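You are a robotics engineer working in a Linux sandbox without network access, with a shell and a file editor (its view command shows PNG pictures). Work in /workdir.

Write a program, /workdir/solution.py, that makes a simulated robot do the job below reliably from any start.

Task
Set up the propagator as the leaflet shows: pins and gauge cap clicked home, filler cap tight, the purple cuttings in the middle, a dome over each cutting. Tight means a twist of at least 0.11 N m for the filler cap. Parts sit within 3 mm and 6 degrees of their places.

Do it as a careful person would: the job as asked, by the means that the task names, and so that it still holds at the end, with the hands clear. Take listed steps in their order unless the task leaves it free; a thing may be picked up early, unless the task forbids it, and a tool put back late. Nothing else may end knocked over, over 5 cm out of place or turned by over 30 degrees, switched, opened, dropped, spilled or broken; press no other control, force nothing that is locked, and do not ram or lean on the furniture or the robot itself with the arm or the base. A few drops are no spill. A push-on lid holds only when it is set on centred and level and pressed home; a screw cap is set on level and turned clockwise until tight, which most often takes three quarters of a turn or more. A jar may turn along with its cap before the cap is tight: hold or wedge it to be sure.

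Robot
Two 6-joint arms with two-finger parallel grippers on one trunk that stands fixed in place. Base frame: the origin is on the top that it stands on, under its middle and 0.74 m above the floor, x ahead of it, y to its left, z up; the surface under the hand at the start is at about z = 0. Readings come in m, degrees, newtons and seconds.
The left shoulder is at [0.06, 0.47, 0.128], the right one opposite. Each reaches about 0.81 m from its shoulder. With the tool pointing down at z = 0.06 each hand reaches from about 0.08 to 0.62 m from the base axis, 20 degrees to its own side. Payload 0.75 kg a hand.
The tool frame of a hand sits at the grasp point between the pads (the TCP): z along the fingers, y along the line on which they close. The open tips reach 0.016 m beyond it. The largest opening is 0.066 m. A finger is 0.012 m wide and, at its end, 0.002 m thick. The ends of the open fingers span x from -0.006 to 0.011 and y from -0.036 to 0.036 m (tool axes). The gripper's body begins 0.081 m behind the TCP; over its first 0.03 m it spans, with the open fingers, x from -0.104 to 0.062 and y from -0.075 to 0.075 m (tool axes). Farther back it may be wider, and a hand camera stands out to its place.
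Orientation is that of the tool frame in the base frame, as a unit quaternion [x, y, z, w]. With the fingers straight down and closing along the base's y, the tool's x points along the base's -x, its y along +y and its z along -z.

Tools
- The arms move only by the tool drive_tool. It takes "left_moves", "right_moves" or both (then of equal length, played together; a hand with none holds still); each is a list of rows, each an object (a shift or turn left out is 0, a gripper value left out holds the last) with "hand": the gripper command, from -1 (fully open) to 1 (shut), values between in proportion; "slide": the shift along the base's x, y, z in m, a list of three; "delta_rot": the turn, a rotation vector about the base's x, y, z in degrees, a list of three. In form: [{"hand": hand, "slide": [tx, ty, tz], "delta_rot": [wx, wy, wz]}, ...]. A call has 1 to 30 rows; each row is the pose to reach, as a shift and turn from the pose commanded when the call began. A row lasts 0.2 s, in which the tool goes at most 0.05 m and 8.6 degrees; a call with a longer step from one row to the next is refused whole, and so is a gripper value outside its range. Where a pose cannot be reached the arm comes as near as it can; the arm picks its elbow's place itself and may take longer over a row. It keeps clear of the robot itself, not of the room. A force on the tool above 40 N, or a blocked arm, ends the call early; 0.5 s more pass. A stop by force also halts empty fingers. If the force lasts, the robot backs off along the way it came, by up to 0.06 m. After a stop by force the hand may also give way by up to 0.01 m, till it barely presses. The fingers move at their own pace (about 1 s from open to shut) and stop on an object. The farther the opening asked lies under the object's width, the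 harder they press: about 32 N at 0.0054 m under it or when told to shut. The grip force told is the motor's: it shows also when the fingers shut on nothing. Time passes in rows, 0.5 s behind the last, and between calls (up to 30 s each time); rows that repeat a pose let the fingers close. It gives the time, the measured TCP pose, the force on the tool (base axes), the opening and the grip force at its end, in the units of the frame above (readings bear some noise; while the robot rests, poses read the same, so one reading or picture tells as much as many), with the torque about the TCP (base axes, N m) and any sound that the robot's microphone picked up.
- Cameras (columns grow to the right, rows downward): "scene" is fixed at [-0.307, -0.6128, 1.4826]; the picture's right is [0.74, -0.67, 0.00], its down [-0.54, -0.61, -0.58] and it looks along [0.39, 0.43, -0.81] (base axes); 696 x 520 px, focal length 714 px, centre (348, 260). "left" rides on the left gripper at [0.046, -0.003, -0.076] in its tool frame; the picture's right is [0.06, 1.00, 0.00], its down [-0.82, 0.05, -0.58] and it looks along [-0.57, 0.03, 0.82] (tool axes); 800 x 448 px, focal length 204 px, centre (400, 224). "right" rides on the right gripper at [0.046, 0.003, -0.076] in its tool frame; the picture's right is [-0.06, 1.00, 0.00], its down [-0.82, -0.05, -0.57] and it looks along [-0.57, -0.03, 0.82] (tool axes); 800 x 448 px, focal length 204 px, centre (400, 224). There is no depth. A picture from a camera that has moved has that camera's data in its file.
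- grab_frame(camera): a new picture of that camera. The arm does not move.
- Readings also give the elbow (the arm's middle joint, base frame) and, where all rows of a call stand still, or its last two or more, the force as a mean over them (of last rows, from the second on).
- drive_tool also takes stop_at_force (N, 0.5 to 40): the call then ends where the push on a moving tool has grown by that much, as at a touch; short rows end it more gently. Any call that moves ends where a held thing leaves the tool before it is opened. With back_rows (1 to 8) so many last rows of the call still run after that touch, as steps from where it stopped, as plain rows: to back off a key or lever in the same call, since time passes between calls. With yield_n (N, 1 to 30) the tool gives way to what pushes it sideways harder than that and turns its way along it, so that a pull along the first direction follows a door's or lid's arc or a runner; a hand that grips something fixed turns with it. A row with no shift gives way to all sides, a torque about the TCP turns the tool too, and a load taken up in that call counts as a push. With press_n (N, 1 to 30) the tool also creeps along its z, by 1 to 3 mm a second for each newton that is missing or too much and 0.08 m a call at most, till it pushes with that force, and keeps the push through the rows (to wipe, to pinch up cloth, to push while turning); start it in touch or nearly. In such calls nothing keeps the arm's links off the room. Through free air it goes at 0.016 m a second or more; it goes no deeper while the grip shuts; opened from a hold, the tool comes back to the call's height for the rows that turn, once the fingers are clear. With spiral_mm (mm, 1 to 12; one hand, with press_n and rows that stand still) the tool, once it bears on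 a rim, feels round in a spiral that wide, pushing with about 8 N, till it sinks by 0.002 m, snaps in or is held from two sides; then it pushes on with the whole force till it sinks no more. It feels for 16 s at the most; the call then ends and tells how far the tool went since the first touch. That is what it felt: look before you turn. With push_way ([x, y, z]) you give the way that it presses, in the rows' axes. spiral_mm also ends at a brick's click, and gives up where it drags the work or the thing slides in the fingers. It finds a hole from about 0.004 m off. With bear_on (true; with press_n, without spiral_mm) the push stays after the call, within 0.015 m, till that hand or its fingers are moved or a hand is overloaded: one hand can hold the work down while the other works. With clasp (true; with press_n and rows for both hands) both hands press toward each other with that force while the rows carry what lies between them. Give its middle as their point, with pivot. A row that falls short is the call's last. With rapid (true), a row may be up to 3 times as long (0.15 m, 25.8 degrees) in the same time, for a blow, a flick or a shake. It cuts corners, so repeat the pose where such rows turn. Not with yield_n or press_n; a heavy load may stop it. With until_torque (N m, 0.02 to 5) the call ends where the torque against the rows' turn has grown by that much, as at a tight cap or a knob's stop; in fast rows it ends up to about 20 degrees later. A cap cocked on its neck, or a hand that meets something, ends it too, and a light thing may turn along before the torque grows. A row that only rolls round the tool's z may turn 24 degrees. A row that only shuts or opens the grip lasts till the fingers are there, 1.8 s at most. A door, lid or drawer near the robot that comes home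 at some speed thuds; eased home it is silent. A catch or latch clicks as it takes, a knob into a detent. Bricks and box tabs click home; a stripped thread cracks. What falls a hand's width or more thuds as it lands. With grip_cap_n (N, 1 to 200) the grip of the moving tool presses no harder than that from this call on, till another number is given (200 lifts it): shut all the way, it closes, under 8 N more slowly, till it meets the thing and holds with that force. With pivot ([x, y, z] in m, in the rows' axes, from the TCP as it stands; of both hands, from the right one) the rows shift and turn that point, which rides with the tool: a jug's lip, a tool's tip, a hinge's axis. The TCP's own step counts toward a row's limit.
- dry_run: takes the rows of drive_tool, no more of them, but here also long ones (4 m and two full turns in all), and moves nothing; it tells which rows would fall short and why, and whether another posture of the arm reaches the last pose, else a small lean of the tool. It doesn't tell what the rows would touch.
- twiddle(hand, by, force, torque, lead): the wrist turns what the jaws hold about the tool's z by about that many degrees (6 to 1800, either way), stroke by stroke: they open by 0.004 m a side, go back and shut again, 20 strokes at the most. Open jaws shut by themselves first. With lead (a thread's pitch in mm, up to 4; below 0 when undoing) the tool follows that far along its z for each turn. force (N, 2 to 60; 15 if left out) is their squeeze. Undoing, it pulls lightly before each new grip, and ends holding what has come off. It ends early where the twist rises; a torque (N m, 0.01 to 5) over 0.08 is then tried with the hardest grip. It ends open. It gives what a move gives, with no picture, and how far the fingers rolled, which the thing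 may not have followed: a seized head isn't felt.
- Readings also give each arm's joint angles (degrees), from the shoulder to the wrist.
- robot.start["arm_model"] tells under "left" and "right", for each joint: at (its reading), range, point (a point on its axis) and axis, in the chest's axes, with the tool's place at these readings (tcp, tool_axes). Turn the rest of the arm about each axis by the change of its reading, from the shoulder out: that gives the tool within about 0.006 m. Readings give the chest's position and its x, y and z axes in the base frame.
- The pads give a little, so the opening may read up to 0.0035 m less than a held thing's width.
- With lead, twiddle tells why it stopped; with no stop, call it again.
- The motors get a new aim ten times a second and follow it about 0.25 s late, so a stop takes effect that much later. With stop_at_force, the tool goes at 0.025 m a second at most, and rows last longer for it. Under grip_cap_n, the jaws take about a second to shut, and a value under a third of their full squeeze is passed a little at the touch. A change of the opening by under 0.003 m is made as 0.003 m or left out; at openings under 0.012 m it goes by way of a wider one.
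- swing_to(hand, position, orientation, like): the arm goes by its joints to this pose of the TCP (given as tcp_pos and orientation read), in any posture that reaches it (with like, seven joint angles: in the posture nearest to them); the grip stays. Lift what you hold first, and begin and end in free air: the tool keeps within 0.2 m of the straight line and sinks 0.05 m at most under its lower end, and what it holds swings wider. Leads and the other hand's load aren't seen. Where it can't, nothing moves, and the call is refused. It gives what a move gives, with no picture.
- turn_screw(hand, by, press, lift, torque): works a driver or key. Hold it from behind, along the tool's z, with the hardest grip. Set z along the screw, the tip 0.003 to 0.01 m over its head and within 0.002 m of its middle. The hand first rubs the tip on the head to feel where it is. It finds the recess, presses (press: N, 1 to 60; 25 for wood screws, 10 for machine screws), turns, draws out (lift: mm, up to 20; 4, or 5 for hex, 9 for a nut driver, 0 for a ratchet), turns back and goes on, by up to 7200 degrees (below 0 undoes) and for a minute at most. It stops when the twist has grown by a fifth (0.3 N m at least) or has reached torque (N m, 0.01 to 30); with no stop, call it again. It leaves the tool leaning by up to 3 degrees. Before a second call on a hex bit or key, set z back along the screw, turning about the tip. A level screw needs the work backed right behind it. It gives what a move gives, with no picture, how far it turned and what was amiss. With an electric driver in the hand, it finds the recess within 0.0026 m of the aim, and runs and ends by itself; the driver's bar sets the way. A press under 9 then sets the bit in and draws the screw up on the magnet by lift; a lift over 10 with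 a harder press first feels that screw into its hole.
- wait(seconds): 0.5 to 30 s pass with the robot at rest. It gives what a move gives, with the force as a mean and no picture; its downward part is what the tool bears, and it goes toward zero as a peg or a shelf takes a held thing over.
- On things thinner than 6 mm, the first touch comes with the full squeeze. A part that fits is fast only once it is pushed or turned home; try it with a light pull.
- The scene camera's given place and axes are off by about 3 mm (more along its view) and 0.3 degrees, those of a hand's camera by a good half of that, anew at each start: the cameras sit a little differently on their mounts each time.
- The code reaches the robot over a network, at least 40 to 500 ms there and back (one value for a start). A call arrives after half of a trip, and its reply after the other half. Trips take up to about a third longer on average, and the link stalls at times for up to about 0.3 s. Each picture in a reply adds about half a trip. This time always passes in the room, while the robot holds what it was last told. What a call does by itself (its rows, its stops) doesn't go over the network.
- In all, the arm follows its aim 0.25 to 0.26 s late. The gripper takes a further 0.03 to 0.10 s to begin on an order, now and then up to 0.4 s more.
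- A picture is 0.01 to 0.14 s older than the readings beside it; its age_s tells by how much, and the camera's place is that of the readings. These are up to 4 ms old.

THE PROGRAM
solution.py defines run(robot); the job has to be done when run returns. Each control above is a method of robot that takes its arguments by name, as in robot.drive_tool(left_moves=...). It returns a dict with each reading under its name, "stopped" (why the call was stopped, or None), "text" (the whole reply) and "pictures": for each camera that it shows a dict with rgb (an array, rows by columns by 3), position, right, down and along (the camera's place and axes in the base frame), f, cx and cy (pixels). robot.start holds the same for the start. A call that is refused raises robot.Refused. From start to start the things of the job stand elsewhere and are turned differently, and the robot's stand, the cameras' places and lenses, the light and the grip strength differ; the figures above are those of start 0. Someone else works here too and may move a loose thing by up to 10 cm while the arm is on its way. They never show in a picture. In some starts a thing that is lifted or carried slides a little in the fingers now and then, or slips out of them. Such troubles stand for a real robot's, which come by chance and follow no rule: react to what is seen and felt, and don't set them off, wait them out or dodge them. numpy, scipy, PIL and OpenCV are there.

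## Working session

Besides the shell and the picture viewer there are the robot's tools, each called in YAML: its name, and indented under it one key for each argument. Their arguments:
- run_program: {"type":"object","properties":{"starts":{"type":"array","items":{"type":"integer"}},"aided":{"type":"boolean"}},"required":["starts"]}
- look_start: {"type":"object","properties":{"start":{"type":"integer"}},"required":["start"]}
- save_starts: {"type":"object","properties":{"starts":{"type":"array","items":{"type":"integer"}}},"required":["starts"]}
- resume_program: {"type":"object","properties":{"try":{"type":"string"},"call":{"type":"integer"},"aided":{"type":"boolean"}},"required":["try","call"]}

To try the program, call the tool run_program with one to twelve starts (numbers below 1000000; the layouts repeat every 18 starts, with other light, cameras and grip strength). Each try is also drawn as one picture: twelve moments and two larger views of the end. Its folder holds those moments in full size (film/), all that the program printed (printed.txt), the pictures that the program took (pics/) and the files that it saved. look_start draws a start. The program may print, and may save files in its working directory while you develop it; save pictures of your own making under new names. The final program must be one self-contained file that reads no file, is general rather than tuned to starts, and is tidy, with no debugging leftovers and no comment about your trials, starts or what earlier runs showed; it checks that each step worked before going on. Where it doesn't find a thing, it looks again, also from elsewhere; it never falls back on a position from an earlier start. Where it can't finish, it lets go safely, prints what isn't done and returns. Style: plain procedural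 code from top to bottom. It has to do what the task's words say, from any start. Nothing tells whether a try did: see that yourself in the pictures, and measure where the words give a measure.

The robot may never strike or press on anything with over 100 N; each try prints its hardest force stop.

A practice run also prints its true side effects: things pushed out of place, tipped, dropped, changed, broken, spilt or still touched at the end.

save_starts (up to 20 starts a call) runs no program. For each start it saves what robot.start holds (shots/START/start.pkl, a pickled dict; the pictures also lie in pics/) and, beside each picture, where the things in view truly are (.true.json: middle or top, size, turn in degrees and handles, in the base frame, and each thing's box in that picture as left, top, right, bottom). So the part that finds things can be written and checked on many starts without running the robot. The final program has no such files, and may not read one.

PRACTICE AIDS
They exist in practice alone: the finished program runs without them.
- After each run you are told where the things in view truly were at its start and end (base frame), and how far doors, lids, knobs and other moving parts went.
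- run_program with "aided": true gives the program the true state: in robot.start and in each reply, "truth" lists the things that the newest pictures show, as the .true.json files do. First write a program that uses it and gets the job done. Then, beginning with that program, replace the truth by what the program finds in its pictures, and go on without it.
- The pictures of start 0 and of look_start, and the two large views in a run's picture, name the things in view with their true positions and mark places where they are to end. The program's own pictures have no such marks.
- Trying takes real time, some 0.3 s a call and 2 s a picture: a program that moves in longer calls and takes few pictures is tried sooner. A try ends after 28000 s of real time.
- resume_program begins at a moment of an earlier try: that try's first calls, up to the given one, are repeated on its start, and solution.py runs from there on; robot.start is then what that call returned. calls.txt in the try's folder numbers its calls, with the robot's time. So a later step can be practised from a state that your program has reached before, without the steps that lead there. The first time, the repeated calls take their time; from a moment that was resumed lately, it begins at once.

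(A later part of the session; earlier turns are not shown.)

```bash
cd /workdir; ls; wc -l src/* dev/*; cat src/a_model.py
```

```text
dev
pics
runs
shots
solution.py
src
start0
v
  238 src/a_model.py
  352 src/b_see.py
  252 src/c_find.py
   22 dev/E.py
   34 dev/base0.py
   84 dev/ctl0.py
    0 dev/dims.json
    9 dev/dims.pkl
   86 dev/dims.py
   26 dev/expA.py
   12 dev/expB.py
   21 dev/fing.py
   37 dev/fit1.py
   20 dev/fr.py
   16 dev/fr2.py
   33 dev/fr3.py
   26 dev/geo0.py
   31 dev/kin.py
   30 dev/kin0.py
   22 dev/plot.py
   32 dev/s0.py
   81 dev/sfm.py
    9 dev/t1.py
   35 dev/t2.py
   11 dev/t3.py
   18 dev/t4.py
   27 dev/t5.py
   23 dev/util.py
 1587 total
"""Set up the propagator as its leaflet shows.

The hand cameras do all the seeing. One Kalman filter holds the arms' errors and the places of the
parts, and every picture refines it by matching the parts' edges. Each part is fetched with a grasp
that is clear of its neighbours, measured again in the fingers, put in its place and checked there.
"""
import cv2
import numpy as np
from scipy import ndimage
from scipy.spatial.transform import Rotation

MM = 0.001
DEG = np.pi / 180
HANDS = ('left', 'right')
UP = np.array([0.0, 0.0, 1.0])
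inverse = np.linalg.inv
norm = np.linalg.norm


# ---------------------------------------------------------------- poses

def turn(vector):
    return cv2.Rodrigues(np.array(vector, float))[0]


def turn_vector(matrix):
    return Rotation.from_matrix(matrix).as_rotvec()


def pose(place=(0, 0, 0), axes=np.eye(3)):
    frame = np.eye(4)
    frame[:3, :3], frame[:3, 3] = axes, place
    return frame


def apply(frame, points):
    return np.asarray(points) @ frame[:3, :3].T + frame[:3, 3]


def shifted(frame, offset):
    return pose(frame[:3, 3] + offset, frame[:3, :3])


def nudged(frame, twist):
    return pose(frame[:3, 3] + twist[:3], turn(twist[3:]) @ frame[:3, :3])


def twist_to(start, end):
    return np.r_[end[:3, 3] - start[:3, 3], turn_vector(end[:3, :3] @ start[:3, :3].T)]


def unit(vectors):
    return vectors / (norm(vectors, axis=-1, keepdims=True) + 1e-12)


def tool_axes(yaw, lean=0.0):
    """Fingers down, the camera looking towards yaw, the fingertips leaning that way (degrees)."""
    return turn(UP * yaw * DEG) @ turn([0, (180 - lean) * DEG, 0])


# ---------------------------------------------------------------- the arms

SHOULDER = {'left': np.array([0.06, 0.47, 0.128]), 'right': np.array([0.06, -0.47, 0.128])}
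JOINT_SIGN = {'left': np.array([-1, 1, 1, -1, 1, -1]), 'right': np.ones(6)}
ELBOW_OFFSET, LINK, HAND_LENGTH = 0.05955, 0.3, 0.1997
JOINT_AXES = np.array([[0, 0, 1], [0, 1, 0], [0, 1, 0], [0, 0, 1], [0, 1, 0], [0, 0, 1]], float)
JOINT_STEPS = np.array([[0, 0, 0], [0, 0, 0], [ELBOW_OFFSET, 0, LINK], [0, 0, 0.2], [0, 0, 0.1], [0, 0, 0.1]])
JOINT_RANGE = np.array([[-170, -99, 10, -170, -100, -170], [170, 66, 172, 170, 121, 170]]) * DEG
LINK_MASS = np.array([0, 0.79, 0.32, 0.41, 0.115, 0.65])
LINK_CENTRE = np.array([[0, 0, 0], [0.02, 0, 0.19], [0, 0, 0.105], [0, 0, 0.05], [0, 0, 0.05], [-0.0146, 0, 0.005]])
MAX_OPENING = 0.066


def chain(hand, joints):
    """The tool's pose, the joints' points and axes, and the torques that gravity puts on them."""
    place, axes, rows = SHOULDER[hand], np.eye(3), []
    for step, axis, angle, centre in zip(JOINT_STEPS, JOINT_AXES, joints, LINK_CENTRE):
        place = place + axes @ step
        axes = axes @ turn(axis * angle)
        rows.append((place, axes @ axis, place + axes @ centre))
    points, lines, centres = np.array(rows).transpose(1, 0, 2)
    mass = np.cumsum(LINK_MASS[::-1])[::-1]
    arm = np.cumsum((centres * LINK_MASS[:, None])[::-1], 0)[::-1] - points * mass[:, None]
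    load = 9.81 * (lines[:, 1] * arm[:, 0] - lines[:, 0] * arm[:, 1])
    return pose(place + axes[:, 2] * (HAND_LENGTH - 0.1), axes), points, lines, load


def jacobian(points, lines, at):
    return np.vstack([np.cross(lines, at - points).T, lines.T])


def joints_for(hand, tool):
    """Joint angles (elbow up) that reach a tool pose, or None."""
    wrist = tool[:3, 3] - HAND_LENGTH * tool[:3, 2] - SHOULDER[hand]
    span, upper = norm(wrist), np.hypot(ELBOW_OFFSET, LINK)
    if not 0.05 < span < upper + LINK - 0.002:
        return None
    base = np.arctan2(wrist[1], wrist[0])
    slope = np.arctan2(norm(wrist[:2]), wrist[2])
    shoulder = slope - np.arccos((upper ** 2 + span ** 2 - LINK ** 2) / (2 * upper * span))
    shoulder -= np.arctan2(ELBOW_OFFSET, LINK)
    forearm = slope + np.arccos((LINK ** 2 + span ** 2 - upper ** 2) / (2 * LINK * span))
    rest = (turn(UP * base) @ turn([0, forearm, 0])).T @ tool[:3, :3]
    return np.array([base, shoulder, forearm - shoulder, np.arctan2(rest[1, 2], rest[0, 2]),
                     np.arccos(np.clip(rest[2, 2], -1, 1)), np.arctan2(rest[2, 1], -rest[2, 0])])


def read_joints(hand, reply):
    """The joint angles of a reply, sharpened by its finer reading of the tool's pose."""
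    joints = np.array(reply[hand + '_joint angles'])[[0, 1, 3, 4, 5, 6]] * JOINT_SIGN[hand] * DEG
    tool, points, lines, _ = chain(hand, joints)
    read = pose(reply[hand + '_tcp_pos'], Rotation.from_quat(reply[hand + '_orientation']).as_matrix())
    weight = np.array([10, 10, 10, 1, 1, 1.0])
    rows = np.vstack([jacobian(points, lines, tool[:3, 3]) * weight[:, None], 1.25 * np.eye(6)])
    return joints + np.linalg.lstsq(rows, np.r_[twist_to(tool, read) * weight, np.zeros(6)], rcond=None)[0]


# ---------------------------------------------------------------- the parts (mm, z along their axis)

def rod(colour, z0, z1, radius, top_radius=None, x=0):
    return colour, [0, x, z0, z1, radius, radius if top_radius is None else top_radius]


def box(colour, z0, z1, half_x, half_y, x=0):
    return colour, [1, x, z0, z1, half_x, half_y]


POT_X, NECK_X, TUBE_X, PIN_X = (-87, -29, 29, 87), -133, 133, (-166, 166)
SOLIDS = {
    'trough': [box('side', 0, 59.7, 177.9, 30.9), box('white', 59.7, 60, 177.9, 30.9), box('hole', 4, 61, 155.1, 26)]
    + [rod('hole', 40, 61, 3.8, x=x) for x in PIN_X],
    'deck': [box('grey', 8, 15.8, 177.9, 29), rod('grey', 15.8, 26.7, 11.3, x=NECK_X), rod('hole', 7, 27.7, 9.3, x=NECK_X),
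             rod('hole', 7, 16.8, 8.15, x=TUBE_X)]
    + [rod('hole', 7, 16.8, 19.25, x=x) for x in POT_X] + [rod('hole', 7, 16.8, 3.65, x=x) for x in PIN_X],
    'pin': [rod('black', 0, 3, 2, 3.4), rod('black', 3, 22, 3.4), rod('black', 22, 36.9, 8.2)],
    'filler cap': [rod('blue', 0, 16.5, 15.55)],
    'tube': [rod('green', 0, 52, 7.55), rod('green', 52, 64, 11.25), rod('green', 64, 72, 7.65), rod('hole', -1, 73, 5)],
    'float': [rod('red', 0, 2, 3, 4.2), rod('red', 2, 85, 4.2), rod('red', 85, 87, 4.2, 3)],
    'gauge cap': [rod('green', 48, 52.3, 10.8)],
    'pot': [rod('orange', 0, 26, 13.9, 19), rod('orange', 26, 28.8, 24.3), rod('orange', 28.8, 40, 19.3),
            rod('hole', 28, 41, 16.8)],
    'cutting': [rod('brown', 0, 16, 11, 14.25), rod('brown', 16, 49, 14.25, 14.8), rod('leaf', 58, 99, 13)],
    'dome': [rod('rim', 0, 5.9, 23.65), rod('hole', -1, 6.9, 21.6), rod('green', 82.2, 91.6, 6.75)],
}
CLEAR_SOLIDS = {'gauge cap': [rod('clear', 0, 51, 10.6)], 'dome': [rod('clear', 6, 70, 23), rod('clear', 70, 82, 23, 8)]}
RINGS = {'gauge cap': [(2, 10.8), (27, 10.8), (43.5, 10.8)]}

# One finger in the tool's axes, y counted outwards from its pad: its outline for the camera, and two straight edges.
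FINGER_OUTLINE = np.array([[8, 0, 15.6], [8, 2, 15.6], [21.1, 19.7, -39], [24.5, 21.5, -42.5], [26.9, 22.7, -46.1],
                           [28.2, 23.2, -50], [28.5, 23.5, -54.4], [24.9, 24, -59.5], [20.9, 24.2, -60.9], [22, 23.5, -72],
                           [22, 24, -82], [-15, 8, -82], [-18.6, 7.6, -66.7], [-21.3, 7.6, -59.3], [-27.2, 7.6, -51.3],
                           [-0.6, 0, 14]]) * MM
FINGER_EDGES = np.array([[[-2.81, 0.39, 12], [-25.6, 6.75, -50.3]], [[8.97, 2.53, 14], [16.57, 19.32, -24]]]) * MM


def shape(solids):
    sizes = np.array([solid[1] for solid in solids], float)
    return {'colour': np.array([solid[0] for solid in solids]), 'box': sizes[:, 0] > 0, 'size': sizes[:, 1:] * MM}


SHAPE = {kind: shape(solids) for kind, solids in SOLIDS.items()}
CLEAR_SHAPE = {kind: shape(solids) for kind, solids in CLEAR_SOLIDS.items()}
HEIGHT = {kind: body['size'][body['colour'] != 'hole', 2].max() for kind, body in SHAPE.items()}
RADIUS = {kind: body['size'][:, 3:].max() for kind, body in SHAPE.items()}


def cast(body, eye, rays):
    """Where unit rays from the eye first meet a body: the distance and the colour there."""
    x, z0, z1, a, b = body['size'].T
    dx, dy, dz = np.where(abs(rays) < 1e-9, 1e-9, rays).T[:, :, None]
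    ox, oy, oz = eye[0] - x, eye[1], eye[2]
    slabs = [np.sort([(low - o) / d, (high - o) / d], 0)
             for low, high, o, d in ((z0, z1, oz, dz), (-a, a, ox, dx), (-b, b, oy, dy))]
    taper = (b - a) / (z1 - z0)
    radius = a + taper * (oz - z0)
    square = dx ** 2 + dy ** 2 - (taper * dz) ** 2
    half = ox * dx + oy * dy - radius * taper * dz
    gap = half ** 2 - square * (ox ** 2 + oy ** 2 - radius ** 2)
    root = np.sqrt(np.maximum(gap, 0))
    first, second = (-half - root) / square, (-half + root) / square
    first = np.where((square < 0) & (taper * dz < 0), -np.inf, first)
    second = np.where((square < 0) & (taper * dz > 0), np.inf, second)
    enter = np.maximum(slabs[0][0], np.where(body['box'], np.maximum(slabs[1][0], slabs[2][0]), first))
    leave = np.minimum(slabs[0][1], np.where(body['box'], np.minimum(slabs[1][1], slabs[2][1]), second))
    hole = body['colour'] == 'hole'
    depth = np.where(hole, leave, enter) + 1e-6
    within = (enter[:, None] < depth[:, :, None]) & (depth[:, :, None] < leave[:, None])
    depth = np.where((enter < leave) & (depth > 0) & within[:, :, ~hole].any(2) & ~within[:, :, hole].any(2), depth, 9.0)
    rows, nearest = np.arange(len(rays)), depth.argmin(1)
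    depth = depth[rows, nearest]
    return depth, np.where(depth < 9, body['colour'][within[rows, nearest].argmax(1)], '')


def contains(body, points):
    x, z0, z1, a, b = body['size'].T
    px, py, pz = points[..., 0:1] - x, points[..., 1:2], points[..., 2:3]
    round_ = np.hypot(px, py) <= a + (b - a) * (pz - z0) / (z1 - z0)
    within = (pz >= z0) & (pz <= z1) & np.where(body['box'], (abs(px) <= a) & (abs(py) <= b), round_)
    hole = body['colour'] == 'hole'
    return within[..., ~hole].any(-1) & ~within[..., hole].any(-1)


def segment(start, end, step):
    """Points and tangents along a straight line."""
    start, end = np.array(start), np.array(end)
    count = int(norm(end - start) / step + 0.5)
    along = (np.arange(count)[:, None] + 0.5) / max(count, 1)
    return np.hstack([start + along * (end - start), np.tile(unit(end - start), (count, 1))])


def circle(x, z, radius, step):
    angle = np.linspace(0, 2 * np.pi, max(8, int(2 * np.pi * radius / step)), endpoint=False)
    cos, sin = np.cos(angle), np.sin(angle)
    return np.column_stack([x + radius * cos, radius * sin, z + 0 * cos, -sin, cos, 0 * cos])


def contours(body, eye, step):
    """Points and tangents on every line of a body that may show as an edge from the eye."""
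    lines = []
    for colour, is_box, (x, z0, z1, a, b) in zip(body['colour'], body['box'], body['size']):
        if colour == 'leaf':
            continue
        if colour == 'hole':
            z0, z1 = (z0 + MM, z1 - MM) if a == b or is_box else (z0, z1)
        if is_box:
            cut = 0 if colour == 'hole' else 9 * MM
            for z in (z0, z1) if z1 - z0 > MM else (z1,):
                for side in (-1, 1):
                    lines.append(segment([x - a + cut, side * b, z], [x + a - cut, side * b, z], 3 * step))
                    lines.append(segment([x + side * a, cut - b, z], [x + side * a, b - cut, z], step))
            continue
        lines += [circle(x, z0, a, step), circle(x, z1, b, step)]
        ratio = (a + (b - a) * (eye[2] - z0) / (z1 - z0)) / np.hypot(eye[0] - x, eye[1])
        if colour != 'hole' and abs(ratio) < 1:
            for angle in np.arctan2(eye[1], eye[0] - x) + np.array([-1, 1]) * np.arccos(ratio):
                out = np.array([np.cos(angle), np.sin(angle), 0])
                lines.append(segment(a * out + [x, 0, z0], b * out + [x, 0, z1], step))
    return np.vstack(lines)
```

```bash
cd /workdir; cat src/b_see.py
```

```text
# ---------------------------------------------------------------- what is believed about arms and parts

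world = {}
ARM_SIGMA = np.r_[np.array([1, 1, 1, 1.5, 2, 2]) * DEG, np.array([0, 0.1, 0.15, 0.3, 0.4, 0]) * DEG,
                  [1.5 * MM] * 3, [0.2 * DEG] * 3, [0.3 * MM] * 3, [0.08 * DEG] * 3]
OFFSET, FLEX, MOUNT, SLOP = (np.arange(6) + 6 * k for k in range(4))


def add_unknowns(sigma):
    old = len(world['mean'])
    world['mean'] = np.r_[world['mean'], np.zeros(len(sigma))]
    world['cov'] = np.pad(world['cov'], (0, len(sigma))) + np.diag(np.r_[np.zeros(old), np.square(sigma)])
    return np.arange(old, old + len(sigma))


def loosen(slots, sigma, keep=1.0):
    """Add doubt to some unknowns, keeping only a share of what was known about them."""
    world['mean'][slots] *= keep
    world['cov'][slots] *= keep
    world['cov'][:, slots] *= keep
    world['cov'][slots, slots] += np.square(sigma)


def doubt(across, up, tilt, yaw):
    return np.array([across * MM, across * MM, up * MM, tilt * DEG, tilt * DEG, yaw * DEG])


def arm_values(hand, which):
    return world['mean'][world['slots'][hand][which]]


def joint_error(hand, joints):
    return arm_values(hand, OFFSET) + arm_values(hand, FLEX) * chain(hand, joints)[3]


def true_tool(hand, joints):
    return nudged(chain(hand, joints + joint_error(hand, joints))[0], arm_values(hand, SLOP))


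def tool_pose(hand):
    return true_tool(hand, read_joints(hand, world['reply']))


def camera_pose(view):
    return true_tool(view['hand'], view['joints']) @ nudged(view['mount'], arm_values(view['hand'], MOUNT))


def new_part(kind, frame, sigma):
    return {'kind': kind, 'frame': frame, 'hand': None, 'slots': add_unknowns(sigma), 'done': False}


def set_part(part, frame, sigma, hand=None):
    """Start the part's estimate afresh: in the base frame or, when held, in that hand's frame."""
    part.update(frame=frame, hand=hand)
    loosen(part['slots'], sigma, keep=0.0)


def own_pose(part):
    return nudged(part['frame'], world['mean'][part['slots']])


def part_pose(part):
    return tool_pose(part['hand']) @ own_pose(part) if part['hand'] else own_pose(part)


def middle(part):
    return apply(part_pose(part), UP * HEIGHT[part['kind']] / 2)


def coupling(view, origin, part=None, held=False):
    """How the unknowns shift and turn a thing at the origin against the camera."""
    hand, joints = view['hand'], view['joints']
    slots, matrix = world['slots'][hand], np.zeros((6, len(world['mean'])))
    tool, points, lines, load = chain(hand, joints + joint_error(hand, joints))
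    axes = np.kron(np.eye(2), tool[:3, :3])

    def about(point):
        return np.hstack([np.eye(6)[:, :3], jacobian(point, np.eye(3), origin)])

    matrix[:, slots[MOUNT]] = -about(camera_pose(view)[:3, 3]) @ axes
    if not held:
        matrix[:, slots[OFFSET]] = -jacobian(points, lines, origin)
        matrix[:, slots[FLEX]] = matrix[:, slots[OFFSET]] * load
        matrix[:, slots[SLOP]] = -about(tool[:3, 3])
    if part:
        matrix[:, part['slots']] = axes if held else np.eye(6)
    return matrix


# ---------------------------------------------------------------- pictures

def project(view, camera, points):
    """Pixels and depths of points."""
    local = (points - camera[:3, 3]) @ camera[:3, :3]
    depth = local[..., 2]
    return local[..., :2] / np.maximum(depth, 1e-3)[..., None] * view['f'] + view['centre'], depth


def sample(image, pixels, outside=0.0):
    grid = pixels.reshape(-1, pixels.shape[-2], 2).astype(np.float32)
    values = cv2.remap(image, grid, None, cv2.INTER_LINEAR, borderValue=(outside,) * 3)
    return values.reshape(pixels.shape[:-1] + image.shape[2:])


def on_finger(points, side, opening):
    return (points + [0, opening / 2, 0]) * [1, side, 1]


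def mask_fingers(view):
    camera = nudged(view['mount'], arm_values(view['hand'], MOUNT))
    free = np.ones(view['rgb'].shape[:2], np.uint8)
    for side in (-1, 1):
        corners = project(view, camera, on_finger(FINGER_OUTLINE, side, view['opening']))[0]
        cv2.fillPoly(free, [np.round(corners).astype(np.int32)], 0)
    view['free'] = cv2.erode(free, np.ones((7, 7)), borderValue=0)
    world['cache'].clear()


def make_view(hand, picture, reply):
    """A picture with its arm's readings, the fingers masked out and the table's colour taken as white."""
    joints = read_joints(hand, reply)
    left, _, right = np.linalg.svd(np.array([picture['right'], picture['down'], picture['along']]).T)
    view = {'hand': hand, 'joints': joints, 'opening': reply[hand + '_width'], 'rgb': picture['rgb'],
            'f': picture['f'], 'centre': np.array([picture['cx'], picture['cy']]) - 0.5,
            'mount': inverse(chain(hand, joints)[0]) @ pose(picture['position'], left @ right)}
    mask_fingers(view)
    spots = np.dstack(np.meshgrid(np.arange(0.0, 0.56, 0.008), np.arange(-0.4, 0.56, 0.008), [0.0]))
    pixels = project(view, camera_pose(view), spots)[0]
    colours = sample(view['rgb'], pixels)[sample(view['free'], pixels) > 0].astype(float)
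    if len(colours) < 50:
        colours = view['rgb'][view['free'] > 0].astype(float)
    level = colours.min(1)
    view['white'] = np.median(colours[level >= 0.75 * np.percentile(level, 92)], 0).astype(np.float32)
    return view


def ramp(value, zero, one):
    return np.clip((value - zero) / (one - zero), 0, 1)


def likeness(view, colour):
    """An image that is near 1 where the picture has this colour; the newest view's images are kept."""
    cache = world['cache']
    if cache.get('view') is not view:
        cache.clear()
        balanced = cv2.GaussianBlur(view['rgb'].astype(np.float32), (0, 0), 0.7) / view['white']
        cache.update(view=view, balanced=balanced, logs=np.log(balanced + 0.04))
    if colour not in cache:
        logs = cache['logs']
        red, blue, light = logs[..., 0] - logs[..., 1], logs[..., 2] - logs[..., 1], logs.mean(2)
        cache[colour] = view['free'] * {
            'white': lambda: light / 0.15,
            'grey': lambda: ramp(light, -0.3, -0.55) * ramp(light, -1.7, -1.3) * ramp(red, 0.1, 0.0) * ramp(blue, -0.05, 0.05),
            'black': lambda: ramp(light, -0.6, -1.0) * ramp(abs(red), 0.3, 0.15) * ramp(abs(blue), 0.4, 0.25),
            'blue': lambda: ramp(blue, 0.2, 0.45) * ramp(red, -0.1, -0.3),
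            'green': lambda: ramp(red, -0.2, -0.5) * ramp(blue, 0.05, -0.1) * ramp(blue - red, -0.4, -0.15),
            'rim': lambda: (-red - 0.5 * light) / 0.3,
            'clear': lambda: ramp(red, -0.03, -0.12) * ramp(blue, 0.05, -0.02),
            'red': lambda: ramp(red, 0.5, 1.1) * ramp(blue, -0.25, -0.05),
            'orange': lambda: ramp(red, 0.4, 0.7) * ramp(blue, 0.3, 0.1),
            'brown': lambda: ramp(light, -0.7, -1.1) * ramp(red, -0.02, 0.08) * ramp(red, 0.5, 0.35) * ramp(abs(blue), 0.4, 0.25),
            'purple': lambda: ramp(red, 0.2, 0.45) * ramp(blue, 0.2, 0.45),
            'leaf': lambda: ramp(red, -0.05, -0.2) * ramp(blue, -0.2, -0.5),
            'table': lambda: ramp(light, -0.6, -0.35) * ramp(abs(red), 0.16, 0.08) * ramp(abs(blue), 0.22, 0.12),
        }[colour]().astype(np.float32)
    return cache[colour]


# ---------------------------------------------------------------- matching edges

def pose_in_view(part, view):
    return true_tool(view['hand'], view['joints']) @ own_pose(part) if part['hand'] else own_pose(part)


def visible_lines(body, opaque, eye, pixel):
    """A body's edges as seen from the eye: points, directions out of the part, and the colour inside."""
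    lines = contours(body, eye, 3 * pixel)
    points, reach = lines[:, :3], norm(lines[:, :3] - eye, axis=1)
    across = unit(np.cross(points - eye, lines[:, 3:]))
    offsets = np.array([-1.8 * pixel, -0.05 * MM, 0.05 * MM, 1.8 * pixel])
    rays = unit(points + offsets[:, None, None] * across - eye).reshape(-1, 3)
    depth, colour = (values.reshape(4, -1) for values in cast(body, eye, rays))
    ahead = depth[1:3] - reach
    seen = (ahead.min(0) > -3 * MM) & (ahead.max(0) > -0.3 * MM) & (abs(ahead).min(0) < 3 * MM)
    seen &= (abs(ahead.sum(0)) > 0.04 * MM) & (colour[0] == colour[1]) & (colour[2] == colour[3])
    if body is not opaque:
        seen &= (colour[1] != colour[2]) & (cast(opaque, eye, unit(points - eye))[0] > reach)
    flip = (abs(ahead[1]) < abs(ahead[0])) & (colour[1] != 'white') | (colour[2] == 'white')
    inside = np.where(colour[1] == colour[2], '', np.where(flip, colour[2], colour[1]))
    seen &= ~np.isin(inside, ('side', 'leaf'))
    return points[seen], np.where(flip[:, None], -across, across)[seen], lines[seen, 3:], inside[seen]


def part_edges(part, view):
    """The part's edges that this view should show, in the base frame."""
    kind, frame, camera = part['kind'], pose_in_view(part, view), camera_pose(view)
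    eye = apply(inverse(frame), camera[:3, 3])
    pixel = norm(eye - UP * HEIGHT[kind] / 2) / view['f']
    found = [visible_lines(body, SHAPE[kind], eye, pixel) for body in (SHAPE[kind], CLEAR_SHAPE.get(kind)) if body]
    for z, radius in RINGS.get(kind, ()):
        line = circle(0, z * MM, radius * MM, 3 * pixel)
        rays = unit(line[:, :3] - eye)
        line = line[((rays * line[:, :3])[:, :2].sum(1) < 0) & (cast(SHAPE[kind], eye, rays)[0] == 9)]
        found.append((line[:, :3], unit(np.cross(line[:, :3] - eye, line[:, 3:])), line[:, 3:], ['ring'] * len(line)))
    points, across, tangents, inside = (np.concatenate(column) for column in zip(*found))
    points, seen = apply(frame, points), np.ones(len(points), bool)
    reach, rays = norm(points - camera[:3, 3], axis=1), unit(points - camera[:3, 3])
    for other in world['parts']:
        if other is not part and other['hand'] in (None, view['hand']) and len(points):
            back = inverse(pose_in_view(other, view))
            eye, local = apply(back, camera[:3, 3]), rays @ back[:3, :3].T
            near = norm(np.cross(local, eye), axis=1) < np.hypot(HEIGHT[other['kind']], RADIUS[other['kind']])
            if near.any():
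                seen[near] &= cast(SHAPE[other['kind']], eye, local[near])[0] > reach[near] - 1.5 * MM
    return in_picture(view, frame[:3, 3], points[seen], across[seen] @ frame[:3, :3].T,
                      tangents[seen] @ frame[:3, :3].T, inside[seen])


def finger_edges(view):
    tool = true_tool(view['hand'], view['joints'])
    lines = np.vstack([segment(*apply(tool, on_finger(edge, side, view['opening'])), 1.5 * MM)
                       for edge in FINGER_EDGES for side in (-1, 1)])
    across = unit(np.cross(lines[:, :3] - camera_pose(view)[:3, 3], lines[:, 3:]))
    return in_picture(dict(view, free=np.ones_like(view['free'])), tool[:3, 3], lines[:, :3], across, lines[:, 3:],
                      np.full(len(lines), ''))


def in_picture(view, origin, points, across, tangents, inside):
    """Edges as pixels and normals, with how they move for a shift and turn about the origin."""
    camera = camera_pose(view)
    pixels, depth = project(view, camera, points)
    keep = depth > 0.01
    if keep.any():
        keep &= sample(view['free'], pixels) > 0
    pixels, depth, points = pixels[keep], depth[keep], points[keep]
    slope = view['f'] * camera[:3, :2].T - (pixels - view['centre'])[:, :, None] * camera[:3, 2]
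    slope /= depth[:, None, None]
    normals = unit(np.einsum('nij,nj->ni', slope, tangents[keep]))[:, ::-1] * [1, -1]
    normals *= np.sign(np.einsum('ni,nij,nj->n', normals, slope, across[keep]))[:, None]
    motion = np.concatenate([slope, np.cross((points - origin)[:, None], slope)], 2)
    return {'pixels': pixels, 'normals': normals, 'motion': motion, 'inside': inside[keep], 'points': points}


def contrast(view, edges, pixels, blur=0.0):
    """For outline points at these pixels: how much more the inside has the part's colour than the outside."""
    values = np.zeros(pixels.shape[:-1])
    for colour in set(edges['inside']) - {''}:
        which, image = edges['inside'] == colour, likeness(view, 'rim' if colour == 'ring' else colour)
        if blur > 0.7:
            image = cv2.GaussianBlur(image, (0, 0), blur)
        out, at = edges['normals'][which] * max(1.5, blur), pixels[..., which, :]
        if colour == 'ring':
            value = sample(image, at) - (sample(image, at - 1.3 * out) + sample(image, at + 1.3 * out)) / 2
        else:
            value = sample(image, at - out) - sample(image, at + out)
        values[..., which] = value
    return values


def rough_match(view, edges, spread):
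    """The shift and turn, within about the given covariance, that lays the outline on the part's colour."""
    random, best, weight = np.random.default_rng(0), np.zeros(6), inverse(spread + 1e-12 * np.eye(6))
    edges = {key: values[::len(values) // 150 + 1] for key, values in edges.items()}
    spread = 2 * spread
    for _ in range(7):
        wander = np.sqrt(np.einsum('nij,jk,nik->n', edges['motion'], spread, edges['motion']).mean())
        if wander < 0.8:
            break
        tries = best + random.normal(size=(500, 6)) @ np.linalg.cholesky(spread + 1e-14 * np.eye(6)).T
        pixels = edges['pixels'] + np.einsum('nij,kj->kni', edges['motion'], tries)
        score = np.clip(contrast(view, edges, pixels, min(wander / 4, 6)), -1, 1).mean(1)
        score *= np.exp(-0.01 * np.einsum('ki,ij,kj->k', tries, weight, tries))
        elite = tries[np.argsort(-score)[:25]]
        best, spread = elite[:10].mean(0), np.cov(elite.T) + 0.05 * spread
    return best


def edge_offsets(view, edges, reach):
    """How far along its normal each edge point finds an edge in the picture, and how clear that is."""
    steps = np.arange(-reach - 1, reach + 1.01, 0.5)
    pixels = edges['pixels'] + steps[:, None, None] * edges['normals']
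    likeness(view, 'table')
    image = world['cache']['balanced']
    half = 0.7 * edges['normals']
    strength = norm(sample(image, pixels + half) - sample(image, pixels - half), axis=2)
    coloured = contrast(view, edges, pixels)
    strength = np.where(edges['inside'] == 'ring', np.maximum(0.3 * coloured, 0), strength)
    fits = np.where(edges['inside'] == '', 1, ramp(coloured, 0.0, 0.3))
    before, peak, after = strength[:-2], strength[1:-1], strength[2:]
    clear = ((peak >= before) & (peak > after)) * ramp(peak, 0.025, 0.08) * fits[1:-1]
    index = (clear * np.sqrt(peak) * np.exp(-(steps[1:-1, None] / reach) ** 2)).argmax(0), np.arange(peak.shape[1])
    bend = np.minimum(before[index] - 2 * peak[index] + after[index], -1e-6)
    return steps[1:-1][index[0]] + 0.25 * np.clip((before[index] - after[index]) / bend, -1, 1), clear[index]


def match(view, part=None, reaches=(3, 2, 1.5, 1.5), least=0.0):
    """Fit a part (or else the fingers) to the view. Returns the share of its outline that was found,
    or None if too little of it is in view; the belief is changed only if that share reaches least."""
    prior, cov = world['mean'].copy(), world['cov']

    def linearise():
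        frame = pose_in_view(part, view) if part else true_tool(view['hand'], view['joints'])
        edges = part_edges(part, view) if part else finger_edges(view)
        return edges, coupling(view, frame[:3, 3], part, held=not part or bool(part['hand']))

    edges, link = linearise()
    if len(edges['pixels']) < 12:
        return None
    spread = link @ cov @ link.T
    if part:
        world['mean'] = prior + cov @ link.T @ np.linalg.solve(spread, rough_match(view, edges, spread))
    for reach in reaches:
        edges, link = linearise()
        if len(edges['pixels']) < 12:
            world['mean'] = prior
            return None
        offsets, clear = edge_offsets(view, edges, reach)
        rows = np.einsum('ni,nij->nj', edges['normals'], edges['motion'])
        spread, so_far, step = link @ cov @ link.T, link @ (world['mean'] - prior), np.zeros(6)
        for scale in (reach, reach / 2, reach / 3):
            weights = clear / (1 + ((offsets - rows @ step) / scale) ** 2) ** 2
            weights *= 1 / 0.3 ** 2 / (1 + weights.sum() / 30)
            info = rows.T @ (rows * weights[:, None])
            gain = inverse(info @ spread + np.eye(6))
            pull = gain @ (rows.T @ (weights * offsets) + info @ so_far)
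            step = spread @ pull - so_far
        world['mean'] = prior + cov @ link.T @ pull
    counts = np.where(np.isin(edges['inside'], ('', 'clear')), 0.25, 1.0)
    share = counts @ (clear * (abs(offsets - rows @ step) < 1)) / max(counts.sum(), 8)
    if share < least:
        world['mean'] = prior
    else:
        cov = cov - cov @ link.T @ gain @ info @ link @ cov
        world['cov'] = (cov + cov.T) / 2
    return share


def begin_view(view):
    """The arm's unmodelled error fades with the way it has gone since its last picture."""
    hand = view['hand']
    keep = np.exp(-norm(view['joints'] - world['seen from'].get(hand, 9)) / 0.3)
    loosen(world['slots'][hand][SLOP], ARM_SIGMA[SLOP] * np.sqrt(1 - keep ** 2), keep)
    world['seen from'][hand] = view['joints']


def reset_world():
    world.clear()
    world.update(mean=np.zeros(0), cov=np.zeros((0, 0)), parts=[], cache={}, room=None)
    world['seen from'] = {}
    world['slots'] = {hand: add_unknowns(ARM_SIGMA) for hand in HANDS}
```

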